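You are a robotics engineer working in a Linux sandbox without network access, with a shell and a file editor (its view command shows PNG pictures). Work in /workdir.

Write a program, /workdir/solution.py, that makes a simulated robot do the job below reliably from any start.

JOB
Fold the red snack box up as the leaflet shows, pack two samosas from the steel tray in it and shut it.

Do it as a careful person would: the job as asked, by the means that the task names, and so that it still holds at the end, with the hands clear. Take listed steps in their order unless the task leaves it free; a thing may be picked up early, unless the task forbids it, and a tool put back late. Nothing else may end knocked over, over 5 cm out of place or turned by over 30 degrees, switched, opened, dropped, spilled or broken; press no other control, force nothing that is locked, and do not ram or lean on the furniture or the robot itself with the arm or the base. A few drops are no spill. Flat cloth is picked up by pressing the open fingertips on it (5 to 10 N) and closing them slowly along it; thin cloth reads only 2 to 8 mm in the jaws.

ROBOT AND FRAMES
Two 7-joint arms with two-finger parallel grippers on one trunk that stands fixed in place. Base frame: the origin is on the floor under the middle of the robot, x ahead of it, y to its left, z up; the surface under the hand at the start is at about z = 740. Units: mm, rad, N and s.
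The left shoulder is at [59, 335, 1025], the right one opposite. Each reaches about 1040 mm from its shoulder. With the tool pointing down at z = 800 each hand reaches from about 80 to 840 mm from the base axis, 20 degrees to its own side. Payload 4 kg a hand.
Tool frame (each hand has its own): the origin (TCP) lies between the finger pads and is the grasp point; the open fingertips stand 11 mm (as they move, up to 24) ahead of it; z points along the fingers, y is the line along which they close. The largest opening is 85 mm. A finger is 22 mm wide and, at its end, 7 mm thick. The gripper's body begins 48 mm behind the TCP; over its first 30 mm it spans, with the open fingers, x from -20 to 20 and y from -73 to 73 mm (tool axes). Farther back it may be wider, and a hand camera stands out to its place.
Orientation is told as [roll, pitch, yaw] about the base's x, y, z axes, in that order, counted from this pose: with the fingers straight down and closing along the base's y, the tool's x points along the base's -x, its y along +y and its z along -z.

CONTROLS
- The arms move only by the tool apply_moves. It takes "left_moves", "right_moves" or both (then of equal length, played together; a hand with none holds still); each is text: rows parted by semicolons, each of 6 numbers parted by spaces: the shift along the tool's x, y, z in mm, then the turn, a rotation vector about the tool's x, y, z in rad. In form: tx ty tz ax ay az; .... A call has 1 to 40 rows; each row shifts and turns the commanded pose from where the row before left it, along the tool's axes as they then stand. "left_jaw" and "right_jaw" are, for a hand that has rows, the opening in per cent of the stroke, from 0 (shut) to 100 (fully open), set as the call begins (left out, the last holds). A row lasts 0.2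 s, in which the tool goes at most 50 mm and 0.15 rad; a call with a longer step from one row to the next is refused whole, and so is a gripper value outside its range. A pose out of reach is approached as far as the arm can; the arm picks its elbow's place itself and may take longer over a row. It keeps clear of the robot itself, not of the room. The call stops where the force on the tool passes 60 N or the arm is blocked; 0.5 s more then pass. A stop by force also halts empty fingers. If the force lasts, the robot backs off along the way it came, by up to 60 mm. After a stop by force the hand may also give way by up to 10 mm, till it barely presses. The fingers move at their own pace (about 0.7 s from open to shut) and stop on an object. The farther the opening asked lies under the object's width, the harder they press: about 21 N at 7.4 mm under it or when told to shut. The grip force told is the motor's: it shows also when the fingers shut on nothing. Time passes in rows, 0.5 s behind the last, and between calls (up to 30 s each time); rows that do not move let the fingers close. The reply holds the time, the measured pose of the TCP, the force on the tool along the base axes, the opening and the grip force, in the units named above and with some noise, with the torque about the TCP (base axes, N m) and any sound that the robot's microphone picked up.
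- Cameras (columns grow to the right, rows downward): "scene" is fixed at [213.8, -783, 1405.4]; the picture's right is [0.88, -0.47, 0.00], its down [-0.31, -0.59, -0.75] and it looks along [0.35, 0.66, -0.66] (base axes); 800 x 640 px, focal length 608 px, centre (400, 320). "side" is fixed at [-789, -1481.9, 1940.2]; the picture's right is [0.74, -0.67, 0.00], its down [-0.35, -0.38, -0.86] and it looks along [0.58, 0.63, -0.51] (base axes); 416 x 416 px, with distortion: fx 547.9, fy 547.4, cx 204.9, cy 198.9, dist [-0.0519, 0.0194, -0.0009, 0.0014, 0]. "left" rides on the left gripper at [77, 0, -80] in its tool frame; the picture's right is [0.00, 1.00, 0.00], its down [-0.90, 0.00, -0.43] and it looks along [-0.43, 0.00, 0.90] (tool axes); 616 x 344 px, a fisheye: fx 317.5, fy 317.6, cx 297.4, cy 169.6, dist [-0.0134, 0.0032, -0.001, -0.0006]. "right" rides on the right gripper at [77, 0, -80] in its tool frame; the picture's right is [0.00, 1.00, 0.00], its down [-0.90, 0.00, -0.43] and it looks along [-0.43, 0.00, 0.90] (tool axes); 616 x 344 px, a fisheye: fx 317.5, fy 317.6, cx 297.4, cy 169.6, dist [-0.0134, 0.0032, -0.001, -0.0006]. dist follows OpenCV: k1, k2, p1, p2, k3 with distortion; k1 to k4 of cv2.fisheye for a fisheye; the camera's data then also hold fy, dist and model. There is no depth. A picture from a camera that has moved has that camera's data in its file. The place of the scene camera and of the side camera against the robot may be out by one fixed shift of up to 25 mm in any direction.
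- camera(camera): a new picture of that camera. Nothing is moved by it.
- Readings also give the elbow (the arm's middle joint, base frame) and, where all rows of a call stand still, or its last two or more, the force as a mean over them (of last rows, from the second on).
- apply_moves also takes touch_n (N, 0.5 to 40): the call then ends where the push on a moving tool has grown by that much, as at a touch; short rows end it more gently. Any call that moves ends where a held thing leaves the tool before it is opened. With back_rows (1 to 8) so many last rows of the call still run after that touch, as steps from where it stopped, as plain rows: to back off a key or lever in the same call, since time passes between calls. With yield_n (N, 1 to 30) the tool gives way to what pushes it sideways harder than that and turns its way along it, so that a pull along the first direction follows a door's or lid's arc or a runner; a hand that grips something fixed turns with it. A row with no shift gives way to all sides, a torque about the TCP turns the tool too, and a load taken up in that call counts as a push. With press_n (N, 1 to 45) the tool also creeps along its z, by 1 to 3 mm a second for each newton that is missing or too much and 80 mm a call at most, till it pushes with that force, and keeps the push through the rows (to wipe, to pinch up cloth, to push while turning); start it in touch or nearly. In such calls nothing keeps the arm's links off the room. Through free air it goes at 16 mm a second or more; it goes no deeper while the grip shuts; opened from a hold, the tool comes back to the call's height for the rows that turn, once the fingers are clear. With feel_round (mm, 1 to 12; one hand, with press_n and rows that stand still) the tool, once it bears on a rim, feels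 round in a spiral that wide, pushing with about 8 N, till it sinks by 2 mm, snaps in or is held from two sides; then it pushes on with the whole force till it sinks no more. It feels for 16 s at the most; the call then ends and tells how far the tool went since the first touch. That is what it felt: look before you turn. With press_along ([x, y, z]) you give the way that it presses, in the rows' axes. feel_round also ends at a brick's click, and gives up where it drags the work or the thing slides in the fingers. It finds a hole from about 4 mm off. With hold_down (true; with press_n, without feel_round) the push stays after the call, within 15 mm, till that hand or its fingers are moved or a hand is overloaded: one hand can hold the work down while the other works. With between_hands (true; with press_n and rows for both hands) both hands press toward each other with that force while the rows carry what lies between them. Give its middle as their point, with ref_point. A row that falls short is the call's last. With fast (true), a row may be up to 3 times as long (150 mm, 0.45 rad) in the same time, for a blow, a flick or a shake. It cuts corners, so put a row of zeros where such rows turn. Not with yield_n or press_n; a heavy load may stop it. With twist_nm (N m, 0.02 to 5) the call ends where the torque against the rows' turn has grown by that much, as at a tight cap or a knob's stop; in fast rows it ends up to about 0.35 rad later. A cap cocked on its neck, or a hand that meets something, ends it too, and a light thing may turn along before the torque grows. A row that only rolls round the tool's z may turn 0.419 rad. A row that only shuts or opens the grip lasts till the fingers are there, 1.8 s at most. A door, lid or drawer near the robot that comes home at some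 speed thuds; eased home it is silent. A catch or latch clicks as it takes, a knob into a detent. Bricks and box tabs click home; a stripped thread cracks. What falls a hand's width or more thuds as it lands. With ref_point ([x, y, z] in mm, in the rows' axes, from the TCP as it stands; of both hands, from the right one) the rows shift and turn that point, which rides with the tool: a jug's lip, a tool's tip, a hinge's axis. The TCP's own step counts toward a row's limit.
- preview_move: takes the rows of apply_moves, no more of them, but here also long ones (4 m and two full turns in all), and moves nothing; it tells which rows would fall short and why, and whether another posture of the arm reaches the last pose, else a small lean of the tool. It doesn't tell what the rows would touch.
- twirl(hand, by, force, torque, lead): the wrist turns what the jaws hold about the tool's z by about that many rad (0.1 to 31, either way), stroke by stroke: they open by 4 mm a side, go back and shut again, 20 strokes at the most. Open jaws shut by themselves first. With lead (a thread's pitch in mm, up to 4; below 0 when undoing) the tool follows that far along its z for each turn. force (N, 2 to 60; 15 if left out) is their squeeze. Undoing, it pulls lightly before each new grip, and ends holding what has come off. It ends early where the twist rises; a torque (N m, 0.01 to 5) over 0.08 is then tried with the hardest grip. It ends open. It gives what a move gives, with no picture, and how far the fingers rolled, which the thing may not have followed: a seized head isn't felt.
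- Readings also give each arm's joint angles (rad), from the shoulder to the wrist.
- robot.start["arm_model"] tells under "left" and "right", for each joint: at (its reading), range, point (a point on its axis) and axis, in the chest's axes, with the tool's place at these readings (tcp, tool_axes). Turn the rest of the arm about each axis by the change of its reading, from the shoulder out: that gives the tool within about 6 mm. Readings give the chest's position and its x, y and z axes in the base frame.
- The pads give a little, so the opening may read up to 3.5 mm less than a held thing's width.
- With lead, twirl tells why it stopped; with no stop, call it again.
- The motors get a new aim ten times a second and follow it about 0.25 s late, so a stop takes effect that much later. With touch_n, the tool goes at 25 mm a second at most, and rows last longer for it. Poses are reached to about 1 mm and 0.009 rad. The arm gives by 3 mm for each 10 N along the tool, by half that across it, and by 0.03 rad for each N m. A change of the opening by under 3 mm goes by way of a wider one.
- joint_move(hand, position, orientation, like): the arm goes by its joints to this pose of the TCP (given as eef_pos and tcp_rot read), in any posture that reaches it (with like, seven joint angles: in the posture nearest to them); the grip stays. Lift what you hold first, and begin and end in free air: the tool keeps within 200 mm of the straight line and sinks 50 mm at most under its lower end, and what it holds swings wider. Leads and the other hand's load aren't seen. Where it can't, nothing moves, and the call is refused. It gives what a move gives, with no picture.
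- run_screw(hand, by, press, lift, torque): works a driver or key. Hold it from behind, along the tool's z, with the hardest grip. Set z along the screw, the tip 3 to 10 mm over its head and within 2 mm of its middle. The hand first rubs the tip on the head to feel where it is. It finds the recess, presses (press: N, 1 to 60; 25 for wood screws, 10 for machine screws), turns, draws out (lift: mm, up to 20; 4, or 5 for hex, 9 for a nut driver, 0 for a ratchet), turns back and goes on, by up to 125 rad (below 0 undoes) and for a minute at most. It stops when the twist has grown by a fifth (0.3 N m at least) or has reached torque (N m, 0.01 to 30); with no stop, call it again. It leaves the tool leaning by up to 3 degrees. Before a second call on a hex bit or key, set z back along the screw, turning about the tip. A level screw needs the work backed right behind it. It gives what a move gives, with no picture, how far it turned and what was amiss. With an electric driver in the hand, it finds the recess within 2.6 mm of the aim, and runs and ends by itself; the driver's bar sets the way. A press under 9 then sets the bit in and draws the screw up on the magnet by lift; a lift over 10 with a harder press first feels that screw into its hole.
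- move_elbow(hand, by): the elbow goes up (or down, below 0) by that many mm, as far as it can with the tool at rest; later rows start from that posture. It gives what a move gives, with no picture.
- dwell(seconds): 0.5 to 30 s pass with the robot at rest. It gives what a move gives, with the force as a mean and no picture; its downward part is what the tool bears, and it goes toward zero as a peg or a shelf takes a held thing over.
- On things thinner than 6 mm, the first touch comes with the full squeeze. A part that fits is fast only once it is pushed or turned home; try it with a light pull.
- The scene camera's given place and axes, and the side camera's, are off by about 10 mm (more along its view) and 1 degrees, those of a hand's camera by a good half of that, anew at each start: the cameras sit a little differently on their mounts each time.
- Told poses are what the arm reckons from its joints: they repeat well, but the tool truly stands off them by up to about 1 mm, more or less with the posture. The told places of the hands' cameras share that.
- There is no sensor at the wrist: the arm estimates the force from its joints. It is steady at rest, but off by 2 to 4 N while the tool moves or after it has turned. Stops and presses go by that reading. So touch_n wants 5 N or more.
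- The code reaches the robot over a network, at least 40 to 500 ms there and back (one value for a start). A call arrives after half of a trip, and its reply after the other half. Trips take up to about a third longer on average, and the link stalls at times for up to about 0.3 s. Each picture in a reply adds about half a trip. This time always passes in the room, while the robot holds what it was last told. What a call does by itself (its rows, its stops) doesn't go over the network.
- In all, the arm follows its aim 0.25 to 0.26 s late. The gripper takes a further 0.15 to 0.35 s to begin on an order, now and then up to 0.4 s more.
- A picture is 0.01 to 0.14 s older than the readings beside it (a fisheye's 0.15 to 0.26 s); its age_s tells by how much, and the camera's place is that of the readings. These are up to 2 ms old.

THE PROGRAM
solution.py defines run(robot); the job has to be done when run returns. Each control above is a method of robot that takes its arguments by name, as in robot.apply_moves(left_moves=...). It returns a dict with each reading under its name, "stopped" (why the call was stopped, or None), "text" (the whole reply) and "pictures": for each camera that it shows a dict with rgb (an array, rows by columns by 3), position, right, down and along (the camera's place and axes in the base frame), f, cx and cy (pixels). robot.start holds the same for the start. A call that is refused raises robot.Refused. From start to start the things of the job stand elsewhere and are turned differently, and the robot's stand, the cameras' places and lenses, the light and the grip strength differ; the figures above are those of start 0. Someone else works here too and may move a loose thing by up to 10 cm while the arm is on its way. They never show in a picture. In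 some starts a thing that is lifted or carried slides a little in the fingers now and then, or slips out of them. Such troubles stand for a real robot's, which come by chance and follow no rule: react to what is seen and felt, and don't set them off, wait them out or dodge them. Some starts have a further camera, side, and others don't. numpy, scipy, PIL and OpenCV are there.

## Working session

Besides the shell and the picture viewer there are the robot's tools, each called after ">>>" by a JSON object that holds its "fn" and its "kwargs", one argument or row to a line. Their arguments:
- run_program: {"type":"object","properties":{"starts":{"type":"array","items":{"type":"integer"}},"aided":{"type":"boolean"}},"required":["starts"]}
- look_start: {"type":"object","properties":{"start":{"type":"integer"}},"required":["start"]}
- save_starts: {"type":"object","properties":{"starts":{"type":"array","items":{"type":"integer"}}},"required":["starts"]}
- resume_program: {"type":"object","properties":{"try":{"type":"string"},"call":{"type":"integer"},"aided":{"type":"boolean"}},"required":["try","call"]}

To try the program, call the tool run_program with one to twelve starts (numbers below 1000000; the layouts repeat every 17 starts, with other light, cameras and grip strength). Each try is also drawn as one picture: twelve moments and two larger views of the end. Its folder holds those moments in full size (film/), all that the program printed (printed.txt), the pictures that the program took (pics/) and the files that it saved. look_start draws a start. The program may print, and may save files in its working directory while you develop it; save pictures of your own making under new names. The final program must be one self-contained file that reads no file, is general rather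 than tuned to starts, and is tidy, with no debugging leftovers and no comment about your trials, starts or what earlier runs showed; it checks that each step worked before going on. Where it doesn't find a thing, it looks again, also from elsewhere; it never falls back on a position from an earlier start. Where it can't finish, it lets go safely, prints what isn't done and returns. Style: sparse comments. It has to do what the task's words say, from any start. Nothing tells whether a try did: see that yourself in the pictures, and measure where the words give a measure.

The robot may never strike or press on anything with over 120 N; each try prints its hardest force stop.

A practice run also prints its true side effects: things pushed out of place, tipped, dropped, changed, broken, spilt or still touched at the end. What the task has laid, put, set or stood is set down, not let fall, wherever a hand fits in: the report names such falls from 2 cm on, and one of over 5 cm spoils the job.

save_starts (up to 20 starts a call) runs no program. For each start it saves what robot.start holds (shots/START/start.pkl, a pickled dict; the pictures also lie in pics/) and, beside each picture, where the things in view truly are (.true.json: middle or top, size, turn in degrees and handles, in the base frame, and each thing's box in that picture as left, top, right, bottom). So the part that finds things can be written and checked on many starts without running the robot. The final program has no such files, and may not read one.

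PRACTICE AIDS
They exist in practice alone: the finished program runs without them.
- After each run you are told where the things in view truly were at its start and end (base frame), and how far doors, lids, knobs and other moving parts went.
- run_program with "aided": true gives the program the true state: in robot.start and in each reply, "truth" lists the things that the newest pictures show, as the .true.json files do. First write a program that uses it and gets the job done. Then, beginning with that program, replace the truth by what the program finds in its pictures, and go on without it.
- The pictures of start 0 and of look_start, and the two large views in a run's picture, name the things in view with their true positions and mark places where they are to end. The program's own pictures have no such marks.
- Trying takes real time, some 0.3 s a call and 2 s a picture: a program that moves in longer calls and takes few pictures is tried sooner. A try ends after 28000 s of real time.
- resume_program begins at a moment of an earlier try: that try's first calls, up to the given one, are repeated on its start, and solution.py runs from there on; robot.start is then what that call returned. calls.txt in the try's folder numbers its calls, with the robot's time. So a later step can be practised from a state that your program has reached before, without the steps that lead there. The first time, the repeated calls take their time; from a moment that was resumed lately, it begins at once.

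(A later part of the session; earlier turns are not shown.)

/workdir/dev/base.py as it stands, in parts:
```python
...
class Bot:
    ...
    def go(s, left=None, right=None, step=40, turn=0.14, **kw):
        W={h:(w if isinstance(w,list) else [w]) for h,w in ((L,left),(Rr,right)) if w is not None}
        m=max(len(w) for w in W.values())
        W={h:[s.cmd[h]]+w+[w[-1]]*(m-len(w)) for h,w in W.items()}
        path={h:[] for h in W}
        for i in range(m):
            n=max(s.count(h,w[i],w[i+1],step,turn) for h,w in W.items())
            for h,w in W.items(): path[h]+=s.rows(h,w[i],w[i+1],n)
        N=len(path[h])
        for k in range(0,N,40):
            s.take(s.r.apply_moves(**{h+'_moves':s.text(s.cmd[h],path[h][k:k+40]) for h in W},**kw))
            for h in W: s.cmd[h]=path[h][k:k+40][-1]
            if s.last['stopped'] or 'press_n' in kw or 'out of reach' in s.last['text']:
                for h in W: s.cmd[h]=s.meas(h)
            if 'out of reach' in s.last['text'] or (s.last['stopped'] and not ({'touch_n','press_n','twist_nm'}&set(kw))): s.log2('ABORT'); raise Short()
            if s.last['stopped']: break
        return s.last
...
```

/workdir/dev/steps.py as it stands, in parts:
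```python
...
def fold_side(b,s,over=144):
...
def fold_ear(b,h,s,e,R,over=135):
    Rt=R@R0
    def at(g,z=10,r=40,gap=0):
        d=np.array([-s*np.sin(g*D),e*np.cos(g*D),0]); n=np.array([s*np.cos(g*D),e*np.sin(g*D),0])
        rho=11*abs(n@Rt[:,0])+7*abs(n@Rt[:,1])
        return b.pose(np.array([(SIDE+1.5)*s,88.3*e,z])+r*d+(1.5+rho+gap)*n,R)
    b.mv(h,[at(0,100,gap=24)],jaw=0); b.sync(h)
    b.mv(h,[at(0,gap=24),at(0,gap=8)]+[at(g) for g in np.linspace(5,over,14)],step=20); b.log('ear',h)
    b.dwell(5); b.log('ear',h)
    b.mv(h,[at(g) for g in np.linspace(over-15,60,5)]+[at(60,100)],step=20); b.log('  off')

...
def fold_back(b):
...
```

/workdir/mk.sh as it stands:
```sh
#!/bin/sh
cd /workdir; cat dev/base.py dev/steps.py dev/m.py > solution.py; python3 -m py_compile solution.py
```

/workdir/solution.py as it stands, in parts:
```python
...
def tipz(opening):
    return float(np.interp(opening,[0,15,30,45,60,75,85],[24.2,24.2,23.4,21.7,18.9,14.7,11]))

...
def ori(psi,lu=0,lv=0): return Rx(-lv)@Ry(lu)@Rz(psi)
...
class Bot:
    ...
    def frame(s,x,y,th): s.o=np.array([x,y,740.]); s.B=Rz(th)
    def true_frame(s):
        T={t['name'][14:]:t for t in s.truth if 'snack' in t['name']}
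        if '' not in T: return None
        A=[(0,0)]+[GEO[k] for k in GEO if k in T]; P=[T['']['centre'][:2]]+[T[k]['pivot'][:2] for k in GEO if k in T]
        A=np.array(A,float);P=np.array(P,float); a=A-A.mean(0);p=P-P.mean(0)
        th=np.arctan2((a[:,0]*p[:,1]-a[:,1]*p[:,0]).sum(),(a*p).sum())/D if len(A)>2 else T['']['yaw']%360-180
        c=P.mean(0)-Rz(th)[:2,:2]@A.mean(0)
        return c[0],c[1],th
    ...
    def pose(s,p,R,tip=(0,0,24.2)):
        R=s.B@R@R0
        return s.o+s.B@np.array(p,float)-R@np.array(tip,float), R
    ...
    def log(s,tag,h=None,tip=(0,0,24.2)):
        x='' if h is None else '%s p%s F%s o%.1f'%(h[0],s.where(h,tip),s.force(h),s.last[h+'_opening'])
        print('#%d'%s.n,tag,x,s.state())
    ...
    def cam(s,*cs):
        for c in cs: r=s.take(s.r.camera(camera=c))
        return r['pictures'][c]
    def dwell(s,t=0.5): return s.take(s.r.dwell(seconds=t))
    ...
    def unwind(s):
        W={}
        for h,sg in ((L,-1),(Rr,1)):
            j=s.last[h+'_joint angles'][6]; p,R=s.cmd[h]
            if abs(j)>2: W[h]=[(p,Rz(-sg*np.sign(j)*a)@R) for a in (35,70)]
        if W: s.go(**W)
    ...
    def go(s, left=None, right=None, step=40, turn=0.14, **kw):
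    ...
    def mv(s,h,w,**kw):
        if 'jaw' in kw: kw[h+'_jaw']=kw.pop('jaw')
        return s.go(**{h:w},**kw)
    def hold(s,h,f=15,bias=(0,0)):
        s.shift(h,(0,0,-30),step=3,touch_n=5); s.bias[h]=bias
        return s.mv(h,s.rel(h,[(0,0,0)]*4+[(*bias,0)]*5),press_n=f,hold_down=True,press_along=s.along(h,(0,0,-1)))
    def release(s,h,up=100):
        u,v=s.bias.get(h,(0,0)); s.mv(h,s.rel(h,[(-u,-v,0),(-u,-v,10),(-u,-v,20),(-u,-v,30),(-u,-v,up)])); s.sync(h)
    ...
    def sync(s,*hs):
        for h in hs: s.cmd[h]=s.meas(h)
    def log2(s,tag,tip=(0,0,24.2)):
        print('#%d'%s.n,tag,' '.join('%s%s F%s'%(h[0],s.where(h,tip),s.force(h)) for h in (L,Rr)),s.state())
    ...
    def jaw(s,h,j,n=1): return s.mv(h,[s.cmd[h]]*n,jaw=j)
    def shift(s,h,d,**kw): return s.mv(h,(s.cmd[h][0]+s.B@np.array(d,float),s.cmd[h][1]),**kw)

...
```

```bash
cd /workdir
ls runs/025_start14; for r in 020 025 026; do echo == $r; f=$(ls runs/${r}_start14/*.py | head -1); sed -n '/^def main/,$p' $f; done; cut -c1-150 runs/025_start14/printed.txt; cut -c1-150 runs/026_start14/printed.txt
```

```text
calls.txt
film
film.png
pics
printed.txt
solution.py
== 020
def main(robot):
    b=Bot(robot); b.frame(411.4,-45.6,1.8)
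    b.cam('scene'); b.unwind()
    fold_side(b,-1); b.frame(*b.true_frame())
    fold_side(b,1); b.frame(*b.true_frame())
    RL=ori(180,0,30)
    b.go(left=b.pose((0,55,100),RL),right=b.pose((110,-130,100),ori(90))); b.sync(L)
    b.go(left=b.pose((0,55,12),RL)); b.hold(L,25)
    fold_ear(b,Rr,1,-1,ori(90,0,-10)); fold_ear(b,Rr,-1,-1,ori(110,0,-10))
    b.release(L); b.frame(*b.true_frame())
    RR=ori(180,0,-30)
    b.go(left=b.pose((0,160,100),ori(250)),right=b.pose((0,-50,100),RR)); b.sync(Rr)
    b.go(right=b.pose((0,-50,12),RR)); b.hold(Rr,35)
    fold_ear(b,L,1,1,ori(250,0,10)); fold_ear(b,L,-1,1,ori(250,0,10))
    b.go(left=b.pose((0,130,150),ori(180,-20,10)))
    b.cam('scene','left'); b.log('end'); b.joints()
== 025
def main(robot):
    b=Bot(robot); b.frame(413,-45.6,2.0); b.cam('scene'); b.frame(*b.true_frame()); b.only='Sf Sn Eff Efn F T I'
    R=ori(90); tip=(11,0,24.2)
    b.mv(L,b.pose((0,203,100),R,tip),jaw=0); b.sync(L)
    b.mv(L,b.pose((0,203,8),R,tip))
    b.mv(L,[b.pose((0,203,-1.5),R,tip),b.pose((0,187,-1.5),R,tip)],step=5); b.log('press',L,tip)
    b.mv(L,[b.pose((0,v,h),R,tip) for v,h in ((187,8),(184,18),(177,31),(167,44))],step=5); b.log('lift',L,tip)
    b.dwell(3); b.log('lift',L,tip)
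    R2=ori(90,0,25)
    b.mv(L,[b.pose((0,203,25),R,tip),b.pose((0,200,13),R2,tip)],step=10); b.log('off',L,tip)
    b.mv(L,[b.pose((0,v,h),R2,tip) for v,h in ((185,13),(172,17),(160,24),(148,32),(134,36))],step=6); b.log('push',L,tip)
    b.mv(L,[b.pose((0,v,h),R2,tip) for v,h in ((118,40),(103,43),(92,44))],step=6); b.log('push',L,tip)
    def roll(a,r,lean): 
        d=np.array([-np.sin(a*D),np.cos(a*D)]); n=np.array([np.cos(a*D),np.sin(a*D)])
        return b.pose((0,*(np.array([91.6,50.5])+r*d+1.5*n)),ori(90,0,lean),tip)
    for a,r,lean in ((25,12,25),(40,22,20),(55,28,15),(70,33,5),(85,35,0),(95,35,-5),(105,35,-10),(115,35,-15)):
        b.mv(L,roll(a,r,lean),step=4); b.log('roll %d'%a,L,tip)
    b.dwell(5); b.log('held',L,tip); b.cam('left','scene')
    b.mv(L,[roll(a,35,lean) for a,lean in ((100,-5),(80,0),(50,10),(20,20))]+[b.pose((0,140,85),R2,tip),b.pose((0,160,130),R2,tip)],step=10); b.log('off',L,tip)
    b.cam('scene','left')
== 026
def main(robot):
    b=Bot(robot); b.frame(413,-45.6,2.0); b.cam('scene'); b.frame(*b.true_frame()); b.only='Sf Sn Eff Efn F T I'
    tip=(11,0,24.2); R2=ori(90,0,25)
    b.mv(L,[b.pose((0,v,h),R2,tip) for v,h in ((110,40),(135,40),(150,60),(150,84))],step=10); b.log('back',L,tip)
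    def roll(a,r,lean,F=78): 
        d=np.array([-np.sin(a*D),np.cos(a*D)]); n=np.array([np.cos(a*D),np.sin(a*D)])
        return b.pose((0,*(np.array([91.6+49*np.cos(F*D),1.5+49*np.sin(F*D)])+r*d+1.5*n)),ori(90,0,lean),tip)
    for a,r,lean in ((0,44,20),(25,46,15),(40,46,10),(55,46,5),(70,46,0),(80,46,0),(90,46,-5),(100,46,-10),(110,46,-15),(120,46,-20)):
        b.mv(L,roll(a,r,lean),step=4); b.log('roll %d'%a,L,tip)
    b.dwell(5); b.log('held',L,tip); b.cam('left','scene')
    b.mv(L,[roll(a,46,lean) for a,lean in ((100,-5),(80,0),(50,10),(20,20))]+[b.pose((0,140,105),R2,tip),b.pose((0,160,130),R2,tip)],step=10); b.log('off',L,tip)
    b.cam('scene','left')
#4 press l p[  0.2 194.9  -0.3] F[ 2.8 13.7  7.7] o0.0 Sf=78.8 Sn=81.3 Eff=78.5 Efn=77.9 | box 0.2 -0.0 -0.0 z0 t0
#5 lift l p[ -0.3 170.   43.8] F[1.  8.1 4.3] o0.0 Sf=78.8 Sn=81.3 Eff=78.5 Efn=77.9 T=39.7 I=20.5 | box -0.0 -0.2 0.0 z0 t0
#6 lift l p[ -0.5 169.5  43.9] F[1.2 8.1 4.1] o0.0 Sf=78.8 Sn=81.3 Eff=78.5 Efn=77.9 T=40.4 I=20.5 | box -0.0 -0.2 0.0 z0 t0
#7 off l p[ -0.8 199.5  12.5] F[ 1.1  2.3 -0.7] o0.0 Sf=78.8 Sn=81.3 Eff=78.5 Efn=77.9 F=0.7 T=19.5 I=8.1 | box 0.2 -0.2 0.1 z0 t0
#8 push l p[ -0.7 135.2  35.3] F[1.  7.1 0.3] o0.0 Sf=78.8 Sn=81.3 Eff=78.5 Efn=77.9 F=36 T=25.9 I=8.9 | box 0.4 -0.2 0.1 z0 t0
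#9 push l p[-0.6 92.5 43.8] F[ 0.6  5.8 -1. ] o0.0 Sf=76.6 Sn=78.1 Eff=92.5 Efn=92.1 F=90 T=19.5 I=8.2 | box 0.4 -0.2 0.1 z0 t0
#10 roll 25 l p[-1.1 87.3 61.9] F[-0.6  3.2  0.2] o0.0 Sf=76.6 Sn=78 Eff=93.2 Efn=92.9 F=90.4 T=20 I=8.2 | box 0.4 -0.2 0.1 z0 t0
#11 roll 40 l p[-0.4 78.8 68.2] F[-0.4  4.  -0.1] o0.0 Sf=76.6 Sn=77.9 Eff=96.6 Efn=97.4 F=91.8 T=26.4 I=9.8 | box 0.4 -0.2 0.1 z0 t0
#12 roll 55 l p[ 0.3 70.1 67.7] F[-0.1  5.1  3.5] o0.0 Sf=76.6 Sn=77.8 Eff=108.2 Efn=110.2 F=94.2 T=34.1 I=13 | box 0.4 -0.2 0.1 z0 t0
#13 roll 70 l p[ 0.5 61.8 64.5] F[0.1 6.5 3.6] o0.0 Sf=75.5 Sn=77.3 Eff=116.3 Efn=121.8 F=95.6 T=44 I=16.5 | box 0.4 -0.2 0.1 z0 t0
#14 roll 85 l p[ 0.7 59.  61. ] F[-1.2 10.8 13.2] o0.0 Sf=75.9 Sn=76.8 Eff=118.5 Efn=126.7 F=96.4 T=47.7 I=19.4 | box 0.4 -0.2 0.1 z0 t0
#15 roll 95 l p[ 0.7 58.6 60. ] F[-1.6 13.3 25.9] o0.0 Sf=76.6 Sn=76.4 Eff=119.9 Efn=125.7 F=96.4 T=48.8 I=21.1 | box 0.4 -0.2 0.1 z0 t0
#16 roll 105 l p[ 0.6 58.6 58.8] F[-3.7 12.2 33.7] o0.0 Sf=77.4 Sn=76.2 Eff=121.2 Efn=124.1 F=96.2 T=50 I=22.6 | box 0.4 -0.2 0.1 z0 t0
#17 roll 115 l p[ 0.8 58.2 58. ] F[-4.9 11.9 43.1] o0.0 Sf=78 Sn=77 Eff=122.4 Efn=125.1 F=96 T=51 I=23.8 | box 0.4 -0.2 0.1 z0 t0
#18 held l p[ 0.9 58.4 55.5] F[-4.5 10.9 38.5] o0.0 Sf=80.4 Sn=80.1 Eff=126.6 Efn=128.3 F=95.1 T=56.9 I=23.8 | box 0.4 -0.2 0.1 z0 t0
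#21 off l p[ -0.3 159.3 128.9] F[ 1.4  0.1 -0.6] o0.0 Sf=79.9 Sn=80.6 Eff=80.5 Efn=80.9 F=54.5 T=31.1 I=11.1 | box 0.4 -0.2 0.1 z0 t0
#2 back l p[ -0.3 149.2  83.3] F[ 0.4  0.9 -0.9] o0.0 Sf=76.6 Sn=78.1 Eff=78.5 Efn=77.9 F=43 T=19.5 I=8.2 | box 0.0 0.0 0.0 z0 t0
#3 roll 0 l p[ -0.5 102.4  93.4] F[-1.5  2.6 -1.7] o0.0 Sf=76.1 Sn=77.2 Eff=83.1 Efn=83.5 F=68.6 T=23.6 I=9.5 | box 0.0 0.0 0.0 z0 t0
#4 roll 25 l p[ 0.1 82.6 92. ] F[ 1.3  2.6 -0.2] o0.0 Sf=76.1 Sn=77.2 Eff=86.5 Efn=86.7 F=79.6 T=26 I=10.7 | box 0.0 0.2 -0.0 z0 t0
#5 roll 40 l p[ 0.1 72.5 86.3] F[1.2 2.8 2.5] o0.0 Sf=76.1 Sn=77.2 Eff=88.1 Efn=88.2 F=85 T=29.3 I=12.2 | box 0.0 0.2 -0.0 z0 t0
#6 roll 55 l p[ 0.2 63.9 78.5] F[1.3 2.3 4.3] o0.0 Sf=76.7 Sn=77.7 Eff=97.2 Efn=95.9 F=90.9 T=32.2 I=15.2 | box 0.0 0.2 -0.0 z0 t0
#7 roll 70 l p[ 0.2 57.9 69.7] F[-0.   4.8  8.4] o0.0 Sf=77.7 Sn=78.5 Eff=99.2 Efn=97.3 F=91.8 T=31.7 I=32.3 | box 0.0 0.2 -0.0 z0 t0
#8 roll 80 l p[ 0.2 55.7 62.7] F[-0.1  4.3  8.6] o0.0 Sf=78.6 Sn=79.2 Eff=99.5 Efn=96.8 F=91.6 T=30.9 I=47.2 | box 0.0 0.2 -0.0 z0 t0
#9 roll 90 l p[ 0.  55.2 55.9] F[-0.3  5.1 11. ] o0.0 Sf=79.8 Sn=79.7 Eff=96.4 Efn=95.9 F=91.4 T=28.8 I=61.9 | box 0.0 0.2 -0.0 z0 t0
#10 roll 100 l p[ 0.5 55.6 52.2] F[-3.1  7.4 18.6] o0.0 Sf=80.3 Sn=80.2 Eff=95.4 Efn=94.9 F=91.3 T=25.7 I=72.1 | box 0.0 0.2 -0.0 z0 t0
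#11 roll 110 l p[ 0.3 55.6 48.3] F[-1.9  6.3 26.7] o0.0 Sf=81.1 Sn=81 Eff=94.4 Efn=94 F=91.1 T=25.2 I=79.5 | box 0.0 0.2 -0.0 z0 t0
#12 roll 120 l p[ 0.7 55.5 43.5] F[-1.1 -0.1 30.7] o0.0 Sf=82.5 Sn=82.4 Eff=93.2 Efn=93.2 F=90.8 T=32.2 I=83.8 | box 0.0 0.2 -0.0 z0 t0
#13 held l p[ 0.9 54.3 34.5] F[ 0.9 -2.8 10.9] o0.0 Sf=84.8 Sn=84.8 Eff=89.4 Efn=89.4 F=88.4 T=38.4 I=100.4 | box 0.0 0.2 -0.0 z0 t0
#16 off l p[  0.  158.8 130.1] F[ 0.5  0.8 -1. ] o0.0 Sf=81 Sn=82.8 Eff=80.3 Efn=81.6 F=51.4 T=20.1 I=56.1 | box 0.0 0.2 -0.0 z0 t0
```

```bash
cd /workdir; sed -n '/^def main/,$p' runs/027_start14/solution.py; python3 - <<'E'
import re
s=open('/workdir/dev/steps.py').read()
s=s.replace("np.linspace(5,over,14)","np.linspace(5,over,int(over/9))")
s+='''
def sides_and_ears(b):
    fold_side(b,-1); b.frame(*b.true_frame())
    fold_side(b,1); b.frame(*b.true_frame())
    RL=ori(180,0,30)
    b.go(left=b.pose((0,55,100),RL),right=b.pose((110,-130,100),ori(90))); b.sync(L)
    b.go(left=b.pose((0,55,12),RL)); b.hold(L,25)
    fold_ear(b,Rr,1,-1,ori(90,0,-10),155); fold_ear(b,Rr,-1,-1,ori(110,0,-10),155)
    b.release(L); b.frame(*b.true_frame())
    RR=ori(180,0,-30)
    b.go(left=b.pose((0,160,100),ori(250)),right=b.pose((0,-50,100),RR)); b.sync(Rr)
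    b.go(right=b.pose((0,-50,12),RR)); b.hold(Rr,35)
    fold_ear(b,L,1,1,ori(250,0,10)); fold_ear(b,L,-1,1,ori(250,0,10))
    b.go(left=b.pose((0,130,150),ori(180,-20,10))); b.cam('scene')
def fold_front(b):
    R=ori(90); tip=(11,0,24.2); R2=ori(90,0,25)
    b.mv(L,b.pose((0,203,100),R,tip),jaw=0); b.sync(L)
    b.mv(L,b.pose((0,203,8),R,tip))
    b.mv(L,[b.pose((0,203,-1.5),R,tip),b.pose((0,187,-1.5),R,tip)],step=5)
    b.mv(L,[b.pose((0,v,h),R,tip) for v,h in ((187,8),(184,18),(177,31),(167,44))],step=5)
    b.dwell(3); b.log('lift',L,tip)
    b.mv(L,[b.pose((0,203,25),R,tip),b.pose((0,200,13),R2,tip)],step=10)
    b.mv(L,[b.pose((0,v,h),R2,tip) for v,h in ((185,13),(172,17),(160,24),(148,32),(134,36),(118,40),(103,43),(92,44))],step=6); b.log('push',L,tip)
    b.mv(L,[b.pose((0,v,h),R2,tip) for v,h in ((110,40),(135,40),(150,60),(150,84))],step=10)
    def roll(a,lean,r=46,F=78):
        d=np.array([-np.sin(a*D),np.cos(a*D)]); n=np.array([np.cos(a*D),np.sin(a*D)])
        return b.pose((0,*(np.array([91.6+49*np.cos(F*D),1.5+49*np.sin(F*D)])+r*d+1.5*n)),ori(90,0,lean),tip)
    b.mv(L,[roll(a,l) for a,l in ((0,20),(25,15),(40,10),(55,5),(70,0),(80,0),(90,-5),(100,-10),(110,-15),(120,-20))],step=3)
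    b.dwell(5); b.log('rolled',L,tip)
    b.mv(L,[roll(a,l) for a,l in ((100,-5),(80,0),(50,10),(20,20))]+[b.pose((0,140,105),R2,tip),b.pose((0,160,130),R2,tip)],step=10); b.log('off',L,tip)
def lock_front(b):
    def at(v,h,o,lean): return b.pose((0,v,h),ori(180,0,lean),(0,-o/2,tipz(o)))
    b.mv(L,[at(170,120,85,50),at(150,28,85,50)],jaw=100)
    b.mv(L,[at(130,31,85,50),at(95,33,85,50)],step=6); b.log('up',L)
    for v,h,o,lean in ((94,33,55,50),(94,33,48,40),(94,33,46,28),(94,33,42,16),(94,30,38,6),(94,24,32,2),(93.5,18,24,0),(93,14,15,0)):
        b.mv(L,at(v,h,o,lean),jaw=o/.85,step=4,turn=0.06)
    b.mv(L,b.pose((0,88.3,17),ori(180)),jaw=0,step=1); b.jaw(L,0,5); b.log('shut',L)
    b.release(Rr)
    R=ori(90,-20,-20)
    b.mv(Rr,[b.pose((-75,50,100),R),b.pose((-75,85,70),R)])
    b.shift(Rr,(0,-3,-32),step=2); b.log2('press')
    for o in (13.5,0,13):
        b.jaw(L,o/.85,5); b.log('jaw',L)
    b.shift(Rr,(-10,-20,70))
'''
open('/workdir/dev/steps.py','w').write(s)
E
cat > dev/m.py <<'E'
def main(robot):
    b=Bot(robot); b.frame(411.4,-45.6,1.8)
    b.cam('scene'); b.unwind()
    sides_and_ears(b); b.only='Sf Sn Eff Efn F T I'; fold_front(b); lock_front(b); b.cam('scene'); b.frame(*b.true_frame()); b.only='Ebf Ebn B Lid Wf Wn Tk'
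    fold_back(b)
    b.cam('scene')
E
./mk.sh
```

```text
def main(robot):
    b=Bot(robot); b.frame(413,-45.6,2.0); b.cam('scene'); b.frame(*b.true_frame()); b.only='Sf Sn Eff Efn F T I'
    def outer(v,h,o,lean): return b.pose((0,v,h),ori(180,0,lean),(0,-o/2,tipz(o)))
    b.mv(L,[b.pose((0,180,130),ori(180,0,30)),outer(190,70,85,50)],jaw=100); b.sync(L)
    b.mv(L,[outer(v,h,85,50) for v,h in ((150,28),(125,27),(110,31),(95,33))],step=8); b.log('up',L,(0,-42.5,11))
    for v,h,o,lean in ((94,33,55,50),(94,33,48,40),(94,33,46,28),(94,33,42,16),(94,30,38,6),(94,24,32,2),(93.5,18,24,0),(93,14,15,0)):
        b.mv(L,[outer(v,h,o,lean)]*2,step=5,jaw=o/.85); b.log('pinch %d'%o,L,(0,-o/2,tipz(o)))
    b.mv(L,[outer(93,14,9,0)]*3,jaw=0); b.log('shut',L); b.dwell(3); b.log('shut',L)
    b.jaw(L,40,3); b.log('open',L); b.shift(L,(0,0,100)); b.log('up',L)
    b.cam('scene','left')
```

>>> {"fn": "run_program", "kwargs": {
  "starts": [14],
  "aided": true
}}

```text
start 14: the program ran to its end; ended at 210 s after 75 calls; force stops 0; side effects: snack box is still touched; snack box front is still touched; snack box inner is still touched; picture: runs/040_start14/film.png
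truly, at the start (base frame, mm): red snack box middle [411.0, -46.0, 741.0], turned -178.0 degrees; samosa middle [455.0, 287.0, 753.0], turned -8.0 degrees; red snack box inside top [411.0, -48.0, 743.0], turned -178.0 degrees; samosa middle [484.0, 365.0, 753.0], turned 152.0 degrees; steel tray middle [471.0, 327.0, 745.0], turned -20.0 degrees; red snack box left back ear middle [536.0, -157.0, 741.0], turned to 0.0 degrees (shut 90.0, open 0.0); red baby t-shirt middle [723.0, 417.0, 760.0], its own corners (two of the hem, then the upper outer ends) [[679.0, 438.0, 741.0], [711.0, 435.0, 742.0], [661.0, 448.0, 743.0], [754.0, 363.0, 741.0]], the middle of its top edge [730.0, 486.0, 742.0], 28% lying open; red snack box left side middle [533.0, -42.0, 741.0], turned to 0.0 degrees (shut 90.0, open 0.0); leaflet middle [742.0, -67.0, 873.0], turned -87.0 degrees; red snack box back wall middle [415.0, -162.0, 741.0], turned to -0.0 degrees (shut 90.0, open 0.0); red snack box left lid wing middle [530.0, -273.0, 741.0], turned to 0.0 degrees (shut 90.0, open 0.0); red snack box lid middle [419.0, -273.0, 741.0], turned to 0.0 degrees (shut 90.0, open 0.0); red snack box left front ear middle [528.0, 76.0, 741.0], turned to -0.0 degrees (shut 90.0, open 0.0); red snack box right back ear middle [294.0, -165.0, 741.0], turned to 0.0 degrees (shut 90.0, open 0.0); red snack box front wall middle [408.0, 70.0, 741.0], turned to -0.0 degrees (shut 90.0, open 0.0); red snack box inner wall middle [406.0, 126.0, 741.0], turned to 0.0 degrees (shut 90.0, open 0.0)
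truly, at the end (base frame, mm): red snack box middle [414.0, -46.0, 741.0], turned -178.0 degrees; samosa middle [455.0, 287.0, 753.0], turned -8.0 degrees; red snack box inside top [414.0, -48.0, 743.0], turned -178.0 degrees; samosa middle [484.0, 365.0, 753.0], turned 152.0 degrees; red snack box inner wall middle [411.0, 21.0, 786.0], turned to 70.2 degrees (shut 90.0, open 0.0); red snack box wall top middle [410.0, 46.0, 793.0], turned to 45.6 degrees (shut 90.0, open 0.0); red snack box front wall middle [410.0, 47.0, 766.0], turned to 86.4 degrees (shut 90.0, open 0.0); red snack box back wall middle [418.0, -162.0, 742.0], turned to 0.3 degrees (shut 90.0, open 0.0); red snack box right back ear middle [345.0, -137.0, 769.0], turned to 90.0 degrees (shut 90.0, open 0.0); red snack box left front ear middle [481.0, 45.0, 769.0], turned to 89.0 degrees (shut 90.0, open 0.0); red snack box left back ear middle [489.0, -132.0, 769.0], turned to 89.9 degrees (shut 90.0, open 0.0); red snack box right front ear middle [340.0, 40.0, 769.0], turned to 89.0 degrees (shut 90.0, open 0.0); red snack box right side middle [315.0, -50.0, 766.0], turned to 83.4 degrees (shut 90.0, open 0.0); red snack box left side middle [513.0, -42.0, 766.0], turned to 83.4 degrees (shut 90.0, open 0.0); red snack box lid middle [423.0, -273.0, 742.0], turned to -0.4 degrees (shut 90.0, open 0.0); red snack box right lid wing middle [312.0, -281.0, 742.0], turned to 0.0 degrees (shut 90.0, open 0.0)
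truly, parts that move: red snack box left back ear turns from 90 (shut) to 0 (open) degrees: 0 at the start, -7.5 to 155.1 on the way, 89.9 at the end; red snack box left side turns from 90 (shut) to 0 (open) degrees: 0 at the start, 0 to 138.2 on the way, 83.4 at the end; red snack box back wall turns from 90 (shut) to 0 (open) degrees: -0 at the start, -0 to 0.3 on the way, 0.3 at the end; red snack box left lid wing turns from 90 (shut) to 0 (open) degrees: 0 at the start, 0 to 0 on the way, 0 at the end; red snack box lid turns from 90 (shut) to 0 (open) degrees: 0 at the start, -0.4 to 0 on the way, -0.4 at the end; red snack box left front ear turns from 90 (shut) to 0 (open) degrees: -0 at the start, -7.5 to 137.6 on the way, 89 at the end; red snack box right back ear turns from 90 (shut) to 0 (open) degrees: 0 at the start, -14.3 to 154.6 on the way, 90 at the end; red snack box front wall turns from 90 (shut) to 0 (open) degrees: -0 at the start, -0 to 90.3 on the way, 86.4 at the end
-29.7  26.9] F[ 9.9 -2.6  5.8] o85.0 Sf=138.2 Sn=82.6 Eff=-7.5 Efn=-0.6 Ebf=-7.5 Ebn=-0.6 | box -0.0 -0.2 -0.2 z0 t0
#28 up  Sf=80.7 Sn=82.6 Eff=-0.7 Efn=-0.6 Ebf=-0.8 Ebn=-0.6 | box -0.0 -0.2 -0.2 z0 t0
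#34 ear r p[ 70.4 -57.2  10.4] F[ 1.8 -2.7 -0.2] o0.0 Sf=76.4 Sn=82.6 Eff=-0.7 Efn=-0.6 Ebf=155.1 Ebn=-0.6 | box 0.2 -0.2 0.0 z0 t0
#35 ear r p[ 70.2 -57.2  10.6] F[ 2.7 -1.7 -0.5] o0.0 Sf=75.7 Sn=82.6 Eff=-0.7 Efn=-0.6 Ebf=154.5 Ebn=-0.6 | box 0.2 -0.2 0.0 z0 t0
#36   off  Sf=75.7 Sn=82.6 Eff=-0.7 Efn=-0.6 Ebf=90 Ebn=-0.6 | box 0.2 -0.2 0.0 z0 t0
#38 ear r p[-68.5 -57.4   9.6] F[5.1 0.3 0.9] o0.0 Sf=75.7 Sn=80.3 Eff=-0.7 Efn=-0.6 Ebf=90 Ebn=154.6 | box 0.2 -0.2 0.0 z0 t0
#39 ear r p[-68.6 -57.5   9.8] F[5.1 0.2 1. ] o0.0 Sf=75.7 Sn=79.7 Eff=-0.7 Efn=-0.6 Ebf=89.9 Ebn=154.5 | box 0.6 -0.2 -0.1 z0 t0
#40   off  Sf=75.7 Sn=79.6 Eff=-0.7 Efn=-0.6 Ebf=89.9 Ebn=90.1 | box 0.6 -0.4 0.0 z0 t0
#47 ear l p[61.3 68.1  9.6] F[-0.4  1.6 -0.3] o0.0 Sf=80.4 Sn=79.6 Eff=137.3 Efn=-0.6 Ebf=89.9 Ebn=90.1 | box 0.0 0.0 0.0 z0 t0
#48 ear l p[62.1 68.1 10. ] F[-0.5  0.9 -0.6] o0.0 Sf=79.4 Sn=79.6 Eff=137.6 Efn=-0.6 Ebf=89.9 Ebn=90.1 | box 0.4 -0.0 0.1 z0 t0
#49   off  Sf=79 Sn=79.6 Eff=79.9 Efn=-0.6 Ebf=89.9 Ebn=90.1 | box 0.4 -0.0 0.1 z0 t0
#51 ear l p[-60.2  70.    9.5] F[1.2 1.8 0.1] o0.0 Sf=79 Sn=83.3 Eff=79.9 Efn=134.6 Ebf=89.9 Ebn=90.1 | box 0.4 -0.0 0.1 z0 t0
#52 ear l p[-60.3  70.    9.3] F[ 1.5  1.5 -0.1] o0.0 Sf=79 Sn=83.2 Eff=79.9 Efn=134.8 Ebf=89.9 Ebn=90.1 | box 0.4 0.2 0.1 z0 t0
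#53   off  Sf=79 Sn=82.2 Eff=79.9 Efn=78.3 Ebf=89.9 Ebn=90.1 | box 0.4 0.2 0.1 z0 t0
#60 lift l p[  0.7 170.2  45.2] F[0.3 8.1 4.9] o0.0 Sf=79 Sn=82.2 Eff=79.9 Efn=78.3 T=40.9 I=19 | box 0.4 -0.0 0.1 z0 t0
#62 push l p[ 0.9 91.7 50.3] F[-0.7  3.6  8.7] o0.0 Sf=77.3 Sn=78.8 Eff=92.9 Efn=92.5 F=90.3 T=19.7 I=7.5 | box 0.6 -0.0 0.1 z0 t0
#66 rolled l p[ 1.4 51.8 38.6] F[ 0.1 -8.1 16.3] o0.0 Sf=90.3 Sn=90.3 Eff=88.8 Efn=88.8 F=74.8 T=38.9 I=85.1 | box 0.6 0.4 0.3 z0 t0
#67 off l p[ -0.3 159.9 130.7] F[ 0.8 -0.2 -0.7] o0.0 Sf=81.1 Sn=82.9 Eff=79.9 Efn=79.2 F=43.1 T=39.3 I=48.1 | box 0.6 0.4 0.3 z0 t0
#69 up l p[ 1.6 59.2 58.8] F[ 0.6  3.8 -1.5] o85.0 Sf=78.2 Sn=79.1 Eff=89.6 Efn=87.6 F=81.9 T=37.4 I=47.2 | box 0.6 0.4 0.3 z0 t0
   >> stopped in row 3 (left hand): the held thing left the tool; the commanded pose is now the measured one
#74 ABORT l[ 1.6 74.5 36.8] F[-0.4  2.1  1.8] r[  0.5 -48.    2.7] F[-2.  -1.2 33.6] Sf=83.4 Sn=83.4 Eff=89 Efn=89 F=86.4 T=45.5 I=70.2 | box 0.8 0.4 0.4 z0 t0
```

```bash
cd /workdir; python3 - <<'E'
s=open('/workdir/dev/steps.py').read()
s=s[:s.index('def fold_front(b):')]
s+='''def unit(a): return np.array([np.cos(a*D),np.sin(a*D)])
def front_point(F,T,I,r):
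    return np.array([91.6,1.5])+49*unit(F)+6.8*unit(F+T)+r*unit(F+T+I)+1.5*unit(F+T+I-90)
def fold_front(b):
    tip=(0,7,24.2)
    def at(p,lean): return b.pose((0,*p),ori(180,0,lean),tip)
    b.mv(L,at((203,100),-3),jaw=0); b.sync(L)
    b.mv(L,at((203,8),-3))
    b.mv(L,[at((203,-1.5),-3),at((187,-1.5),-3)],step=5); b.log('press',L,tip)
    b.mv(L,[at(p,-3) for p in ((187,8),(184,18),(177,31),(167,44))],step=5)
    b.dwell(3); b.log('lift',L,tip)
    b.mv(L,[at((203,30),0),at((200,12),25),at((185,12),25)],step=10); b.log('under',L,tip)
    path=[at(front_point(F,21,9,48)-15*unit(65),25) for F in (10,20,30)]+[at(front_point(F,22,9,34),25) for F in range(45,90,11)]
    b.mv(L,path,step=5); b.log('F up',L,tip)
    for a in (45,60,75,90,105,120):
        T=np.interp(a,[30,60,120],[22,30,34])
        b.mv(L,at(front_point(89,T,a-T,34)-(0,np.interp(a,[60,120],[0,3])),np.interp(a,[30,90],[25,0])),step=3); b.log('roll %d'%a,L,tip)
    b.dwell(5); b.log('rolled',L,tip)
    b.mv(L,[at(p,0) for p in ((52,60),(65,90),(100,115),(160,125))],step=15); b.log('off',L,tip)
def lock_front(b):
    def at(v,h,o,lean): return b.pose((0,v,h),ori(180,0,lean),(0,-o/2,tipz(o)))
    b.mv(L,[at(180,90,85,45),at(150,28,85,45)],jaw=100)
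    b.mv(L,[at(125,27,85,45),at(110,30,85,45),at(94,31,85,45)],step=6); b.log('up',L,(0,-42.5,11))
    for a in (70,85,100,112,124,136,148,160,170):
        T=np.interp(a,[70,120,170],[22,25,45]); q=front_point(89,T,a-T,36); p=np.array([93.5,np.interp(a,[70,110,170],[31,28,18])])
        o=np.linalg.norm(q-p); lean=np.arctan2(q[1]-p[1],p[0]-q[0])/D
        b.mv(L,[at(*p,o,lean)]*2,jaw=o/.85,step=4); b.log('pinch %d %d'%(a,o),L,(0,-o/2,tipz(o)))
    b.mv(L,[b.pose((0,88.3,17),ori(180))]*4,jaw=0); b.log('shut',L)
    b.release(Rr)
    R=ori(90,-20,-20)
    b.mv(Rr,[b.pose((-75,50,100),R),b.pose((-75,85,70),R)])
    b.shift(Rr,(0,-3,-32),step=2); b.log('press',Rr)
    for o in (13.5,0,13):
        b.jaw(L,o/.85,5); b.log('jaw',L)
    b.shift(Rr,(-10,-20,70))
'''
open('/workdir/dev/steps.py','w').write(s)
s=open('/workdir/dev/base.py').read()
s=s.replace("""            for h in W: s.cmd[h]=path[h][k:k+40][-1]
""","""            for h in W: s.cmd[h]=path[h][k:k+40][-1]
            if 'left the tool' in s.last['text']:
                s.sync(*W); return s.go(**{h:path[h][-1] for h in W},step=step,turn=turn,**kw)
""")
open('/workdir/dev/base.py','w').write(s)
E
sed -n 52,58p runs/040_start14/calls.txt | tr '\n' ';'
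cat > dev/m.py <<'E'
def main(robot):
    b=Bot(robot); b.frame(413,-45.6,2.0); b.cam('scene'); b.frame(*b.true_frame()); b.bias[Rr]=(0,0)
    b.only='Sf Sn Eff Efn F T I'; fold_front(b); lock_front(b); b.cam('scene')
E
./mk.sh
```

```text
52 142.8 s dwell;53 145.5 s apply_moves;54 148.7 s apply_moves;55 148.7 s camera;56 152.5 s apply_moves;57 153.9 s apply_moves;58 155.6 s apply_moves;
```

>>> {"fn": "resume_program", "kwargs": {
  "try": "040_start14",
  "call": 55,
  "aided": true
}}

```text
start 14: the program ran to its end; ended at 225 s after 36 calls; force stops 0; side effects: none; picture: runs/041_start14/film.png
truly, at the start (base frame, mm): red snack box middle [411.0, -46.0, 741.0], turned -178.0 degrees; samosa middle [455.0, 287.0, 753.0], turned -8.0 degrees; red snack box inside top [411.0, -48.0, 743.0], turned -178.0 degrees; samosa middle [484.0, 365.0, 753.0], turned 152.0 degrees; steel tray middle [471.0, 327.0, 745.0], turned -20.0 degrees; red snack box left back ear middle [536.0, -157.0, 741.0], turned to 0.0 degrees (shut 90.0, open 0.0); red baby t-shirt middle [723.0, 417.0, 760.0], its own corners (two of the hem, then the upper outer ends) [[679.0, 438.0, 741.0], [711.0, 435.0, 742.0], [661.0, 448.0, 743.0], [754.0, 363.0, 741.0]], the middle of its top edge [730.0, 486.0, 742.0], 28% lying open; red snack box left side middle [533.0, -42.0, 741.0], turned to 0.0 degrees (shut 90.0, open 0.0); leaflet middle [742.0, -67.0, 873.0], turned -87.0 degrees; red snack box back wall middle [415.0, -162.0, 741.0], turned to -0.0 degrees (shut 90.0, open 0.0); red snack box left lid wing middle [530.0, -273.0, 741.0], turned to 0.0 degrees (shut 90.0, open 0.0); red snack box lid middle [419.0, -273.0, 741.0], turned to 0.0 degrees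 (shut 90.0, open 0.0); red snack box left front ear middle [528.0, 76.0, 741.0], turned to -0.0 degrees (shut 90.0, open 0.0); red snack box right back ear middle [294.0, -165.0, 741.0], turned to 0.0 degrees (shut 90.0, open 0.0); red snack box front wall middle [408.0, 70.0, 741.0], turned to -0.0 degrees (shut 90.0, open 0.0); red snack box inner wall middle [406.0, 126.0, 741.0], turned to 0.0 degrees (shut 90.0, open 0.0)
truly, at the end (base frame, mm): red snack box middle [414.0, -46.0, 742.0], turned -178.0 degrees; samosa middle [455.0, 287.0, 753.0], turned -8.0 degrees; red snack box inside top [414.0, -48.0, 743.0], turned -178.0 degrees; samosa middle [484.0, 365.0, 753.0], turned 152.0 degrees; red snack box wall top middle [411.0, 42.0, 791.0], turned to 84.0 degrees (shut 90.0, open 0.0); red snack box inner wall middle [411.0, 38.0, 767.0], turned to 95.1 degrees (shut 90.0, open 0.0); red snack box front wall middle [411.0, 46.0, 766.0], turned to 89.4 degrees (shut 90.0, open 0.0); red snack box right front ear middle [344.0, 40.0, 767.0], turned to 89.6 degrees (shut 90.0, open 0.0); red snack box left front ear middle [479.0, 44.0, 767.0], turned to 89.6 degrees (shut 90.0, open 0.0); red snack box right side middle [317.0, -49.0, 766.0], turned to 88.9 degrees (shut 90.0, open 0.0); red snack box left side middle [511.0, -43.0, 766.0], turned to 88.9 degrees (shut 90.0, open 0.0); red snack box right back ear middle [347.0, -137.0, 767.0], turned to 90.0 degrees (shut 90.0, open 0.0); red snack box left back ear middle [486.0, -132.0, 767.0], turned to 89.8 degrees (shut 90.0, open 0.0); red snack box back wall middle [418.0, -162.0, 742.0], turned to -0.1 degrees (shut 90.0, open 0.0); steel tray middle [471.0, 327.0, 745.0], turned -20.0 degrees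; red snack box right lid wing middle [310.0, -280.0, 742.0], turned to 0.0 degrees (shut 90.0, open 0.0)
truly, parts that move: red snack box left back ear turns from 90 (shut) to 0 (open) degrees: 0 at the start, -7.5 to 155.1 on the way, 89.8 at the end; red snack box left side turns from 90 (shut) to 0 (open) degrees: 0 at the start, 0 to 138.2 on the way, 88.9 at the end; red snack box back wall turns from 90 (shut) to 0 (open) degrees: -0 at the start, -1.6 to 0.3 on the way, -0.1 at the end; red snack box left lid wing turns from 90 (shut) to 0 (open) degrees: 0 at the start, 0 to 0 on the way, 0 at the end; red snack box lid turns from 90 (shut) to 0 (open) degrees: 0 at the start, -0.4 to 0 on the way, 0 at the end; red snack box left front ear turns from 90 (shut) to 0 (open) degrees: -0 at the start, -7.5 to 137.6 on the way, 89.6 at the end; red snack box right back ear turns from 90 (shut) to 0 (open) degrees: 0 at the start, -14.3 to 154.6 on the way, 90 at the end; red snack box front wall turns from 90 (shut) to 0 (open) degrees: -0 at the start, -0.1 to 92.2 on the way, 89.4 at the end
=45.8 | box 0.2 -0.2 0.0 z0 t0
#14 roll 120 l p[-0.1 54.2 53. ] F[-3.5  0.4 26.7] o0.0 Sf=82.1 Sn=82.1 Eff=101.1 Efn=101.1 F=91.7 T=38.2 I=57.9 | box 0.2 -0.0 0.0 z0 t0
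#15 rolled l p[-0.  56.9 43.4] F[ 0.5 -0.1  7.8] o0.0 Sf=85 Sn=85 Eff=93.6 Efn=93.6 F=90.5 T=51.6 I=72.4 | box 0.2 -0.0 0.0 z0 t0
#16 off l p[ -0.1 160.1 125.8] F[ 0.2 -0.8  1.5] o0.0 Sf=81 Sn=82.8 Eff=80.4 Efn=81.8 F=51.7 T=26.4 I=38.3 | box 0.2 -0.0 0.0 z0 t0
#18 up l p[-0.8 94.9 32.1] F[-0.8  3.6  0.4] o85.0 Sf=78.5 Sn=80.7 Eff=88.1 Efn=88.3 F=83.9 T=26.4 I=38.1 | box 0.2 -0.0 0.0 z0 t0
#19 pinch 70 54 l p[-0.2 93.9 32.6] F[ 0.7 -0.9  0.8] o54.2 Sf=78.4 Sn=80.4 Eff=89 Efn=88.9 F=86.6 T=28.5 I=40.8 | box 0.2 -0.0 0.0 z0 t0
#20 pinch 85 50 l p[-0.3 94.6 30.8] F[-0.9  1.3 -0.5] o51.1 Sf=78.9 Sn=80.4 Eff=90.1 Efn=88.4 F=84.5 T=33.8 I=52.5 | box 0.2 -0.0 0.0 z0 t0
#21 pinch 100 46 l p[-0.4 93.8 30.6] F[ 1.3 -0.   0.8] o46.9 Sf=80.5 Sn=80.5 Eff=89.9 Efn=89.9 F=87 T=36.2 I=59.5 | box 0.2 -0.0 0.0 z0 t0
#22 pinch 112 41 l p[-0.4 96.2 29.8] F[-1.8  5.7  6.9] o36.0 Sf=81.5 Sn=81.5 Eff=89.2 Efn=89.2 F=87.9 T=28.4 I=85.1 | box 0.2 -0.0 0.0 z0 t0
#23 pinch 124 37 l p[-0.5 93.3 29.2] F[-0.  -0.8  4.5] o38.5 Sf=82.4 Sn=82.4 Eff=89.1 Efn=89.1 F=87.4 T=34.6 I=81.9 | box 0.2 -0.0 0.0 z0 t0
#24 pinch 136 32 l p[-0.5 92.7 28.1] F[-0.3 -1.4  6.7] o33.9 Sf=83.3 Sn=83.3 Eff=89.3 Efn=89.3 F=88.1 T=33.3 I=93.2 | box 0.2 -0.0 0.0 z0 t0
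#25 pinch 148 26 l p[-0.4 92.5 27.5] F[-0.9 -0.9  8.5] o28.3 Sf=84.3 Sn=84.3 Eff=89.4 Efn=89.4 F=88.6 T=35 I=101.9 | box 0.2 -0.0 0.0 z0 t0
#26 pinch 160 19 l p[-0.5 92.  26.6] F[-1.6  0.3 11.4] o22.8 Sf=85.5 Sn=85.5 Eff=89.5 Efn=89.5 F=89 T=39.6 I=109.1 | box 0.4 -0.0 0.0 z0 t0
#27 pinch 170 14 l p[-0.1 91.6 24.3] F[-0.8 -2.   9.2] o17.5 Sf=86.5 Sn=86.5 Eff=89.5 Efn=89.5 F=89.4 T=46.4 I=114.4 | box 0.4 -0.0 0.0 z0 t0
#28 shut l p[-0.3 88.4 23. ] F[-0.   1.5 13.1] o9.1 Sf=87.6 Sn=87.6 Eff=90 Efn=90 F=90.6 T=58.1 I=121.2 | box 0.4 -0.0 0.0 z0 t0
#31 press r p[-74.4  85.1  53.7] F[-5.4 -4.1 33.7] o0.0 Sf=88 Sn=88 Eff=90 Efn=90 F=90.5 T=60.6 I=118.9 | box 0.6 -0.0 -0.1 z2 t1
#32 jaw l p[-0.3 88.7 23. ] F[ 0.3  0.5 -0.5] o13.3 Sf=88.3 Sn=88.3 Eff=89.6 Efn=89.6 F=89.5 T=70.4 I=104.4 | box 0.8 -0.0 -0.1 z2 t1
#33 jaw l p[ 0.9 88.9 23.1] F[3.3 1.8 1.8] o9.1 Sf=88.4 Sn=88.4 Eff=89.6 Efn=89.6 F=90 T=71.6 I=108.6 | box 0.6 0.2 -0.3 z1 t1
   >> heard: click, click
#34 jaw l p[ 0.3 88.7 22.3] F[ 0.8 -0.4 -1.5] o13.3 Sf=88.9 Sn=88.9 Eff=89.6 Efn=89.6 F=89.5 T=84.1 I=95 | box 0.6 0.2 -0.3 z2 t1
```

```bash
cd /workdir; head -16 runs/041_start14/printed.txt | cut -c1-125; tail -4 runs/041_start14/calls.txt; cat > dev/m.py <<'E'
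def main(robot):
    b=Bot(robot); b.frame(413,-45.6,2.0); b.cam('scene'); b.frame(*b.true_frame()); b.only='Ebf Ebn B Lid Wf Wn Tk'
    fold_back(b)
    b.cam('scene')
E
./mk.sh
```

```text
#4 press l p[ -0.5 193.   -0.5] F[ 0.8 12.   5.6] o0.0 Sf=79 Sn=82.2 Eff=79.9 Efn=78.3 | box 0.0 0.0 0.0 z0 t0
#6 lift l p[ -0.5 169.9  44.5] F[1.3 7.5 2.2] o0.0 Sf=79 Sn=82.2 Eff=79.9 Efn=78.3 F=1.7 T=38.8 I=15.5 | box -0.0 -0.2 0.0 z0
#7 under l p[ -0.9 191.4  12.9] F[-2.4 11.9  5.4] o0.0 Sf=79 Sn=82.2 Eff=79.9 Efn=78.3 T=18.6 I=3.9 | box -0.0 -0.2 0.0 z0 t0
#8 F up l p[-0.7 74.9 88.6] F[-1.4  2.2  1.8] o0.0 Sf=77.4 Sn=78.9 Eff=85.6 Efn=86 F=75.6 T=39.1 I=12.7 | box 0.2 -0.2 0.0 z0
#9 roll 45 l p[-0.2 67.2 83.8] F[1.6 2.2 2.1] o0.0 Sf=77.4 Sn=78.9 Eff=88.3 Efn=88.3 F=84.8 T=35.9 I=11.1 | box 0.2 -0.2 0.0 
#10 roll 60 l p[-0.1 60.8 77.5] F[0.1 2.8 3.5] o0.0 Sf=78.1 Sn=78.9 Eff=97.7 Efn=97.1 F=91.7 T=35.3 I=11.4 | box 0.2 -0.2 0.0
#11 roll 75 l p[-0.1 56.7 69.2] F[0.  0.  6.4] o0.0 Sf=79.4 Sn=79.4 Eff=100.9 Efn=100.9 F=92.2 T=43.8 I=16.4 | box 0.2 -0.2 0
#12 roll 90 l p[-0.  54.  62.5] F[-1.4  1.7 10.7] o0.0 Sf=81 Sn=81 Eff=103.4 Efn=103.4 F=92.2 T=52 I=19.6 | box 0.2 -0.2 0.0 
#13 roll 105 l p[ 0.1 53.3 55.5] F[-3.6  1.1 14.1] o0.0 Sf=81.5 Sn=81.5 Eff=102.2 Efn=102.2 F=91.9 T=43.3 I=45.8 | box 0.2 -0
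#14 roll 120 l p[-0.1 54.2 53. ] F[-3.5  0.4 26.7] o0.0 Sf=82.1 Sn=82.1 Eff=101.1 Efn=101.1 F=91.7 T=38.2 I=57.9 | box 0.2 -0
#15 rolled l p[-0.  56.9 43.4] F[ 0.5 -0.1  7.8] o0.0 Sf=85 Sn=85 Eff=93.6 Efn=93.6 F=90.5 T=51.6 I=72.4 | box 0.2 -0.0 0.0 z
#16 off l p[ -0.1 160.1 125.8] F[ 0.2 -0.8  1.5] o0.0 Sf=81 Sn=82.8 Eff=80.4 Efn=81.8 F=51.7 T=26.4 I=38.3 | box 0.2 -0.0 0.0
#18 up l p[-0.8 94.9 32.1] F[-0.8  3.6  0.4] o85.0 Sf=78.5 Sn=80.7 Eff=88.1 Efn=88.3 F=83.9 T=26.4 I=38.1 | box 0.2 -0.0 0.0 
#19 pinch 70 54 l p[-0.2 93.9 32.6] F[ 0.7 -0.9  0.8] o54.2 Sf=78.4 Sn=80.4 Eff=89 Efn=88.9 F=86.6 T=28.5 I=40.8 | box 0.2 -0
#20 pinch 85 50 l p[-0.3 94.6 30.8] F[-0.9  1.3 -0.5] o51.1 Sf=78.9 Sn=80.4 Eff=90.1 Efn=88.4 F=84.5 T=33.8 I=52.5 | box 0.2 
#21 pinch 100 46 l p[-0.4 93.8 30.6] F[ 1.3 -0.   0.8] o46.9 Sf=80.5 Sn=80.5 Eff=89.9 Efn=89.9 F=87 T=36.2 I=59.5 | box 0.2 -
88 222.1 s apply_moves
89 223.8 s apply_moves
90 225.0 s apply_moves
91 225.0 s camera
```

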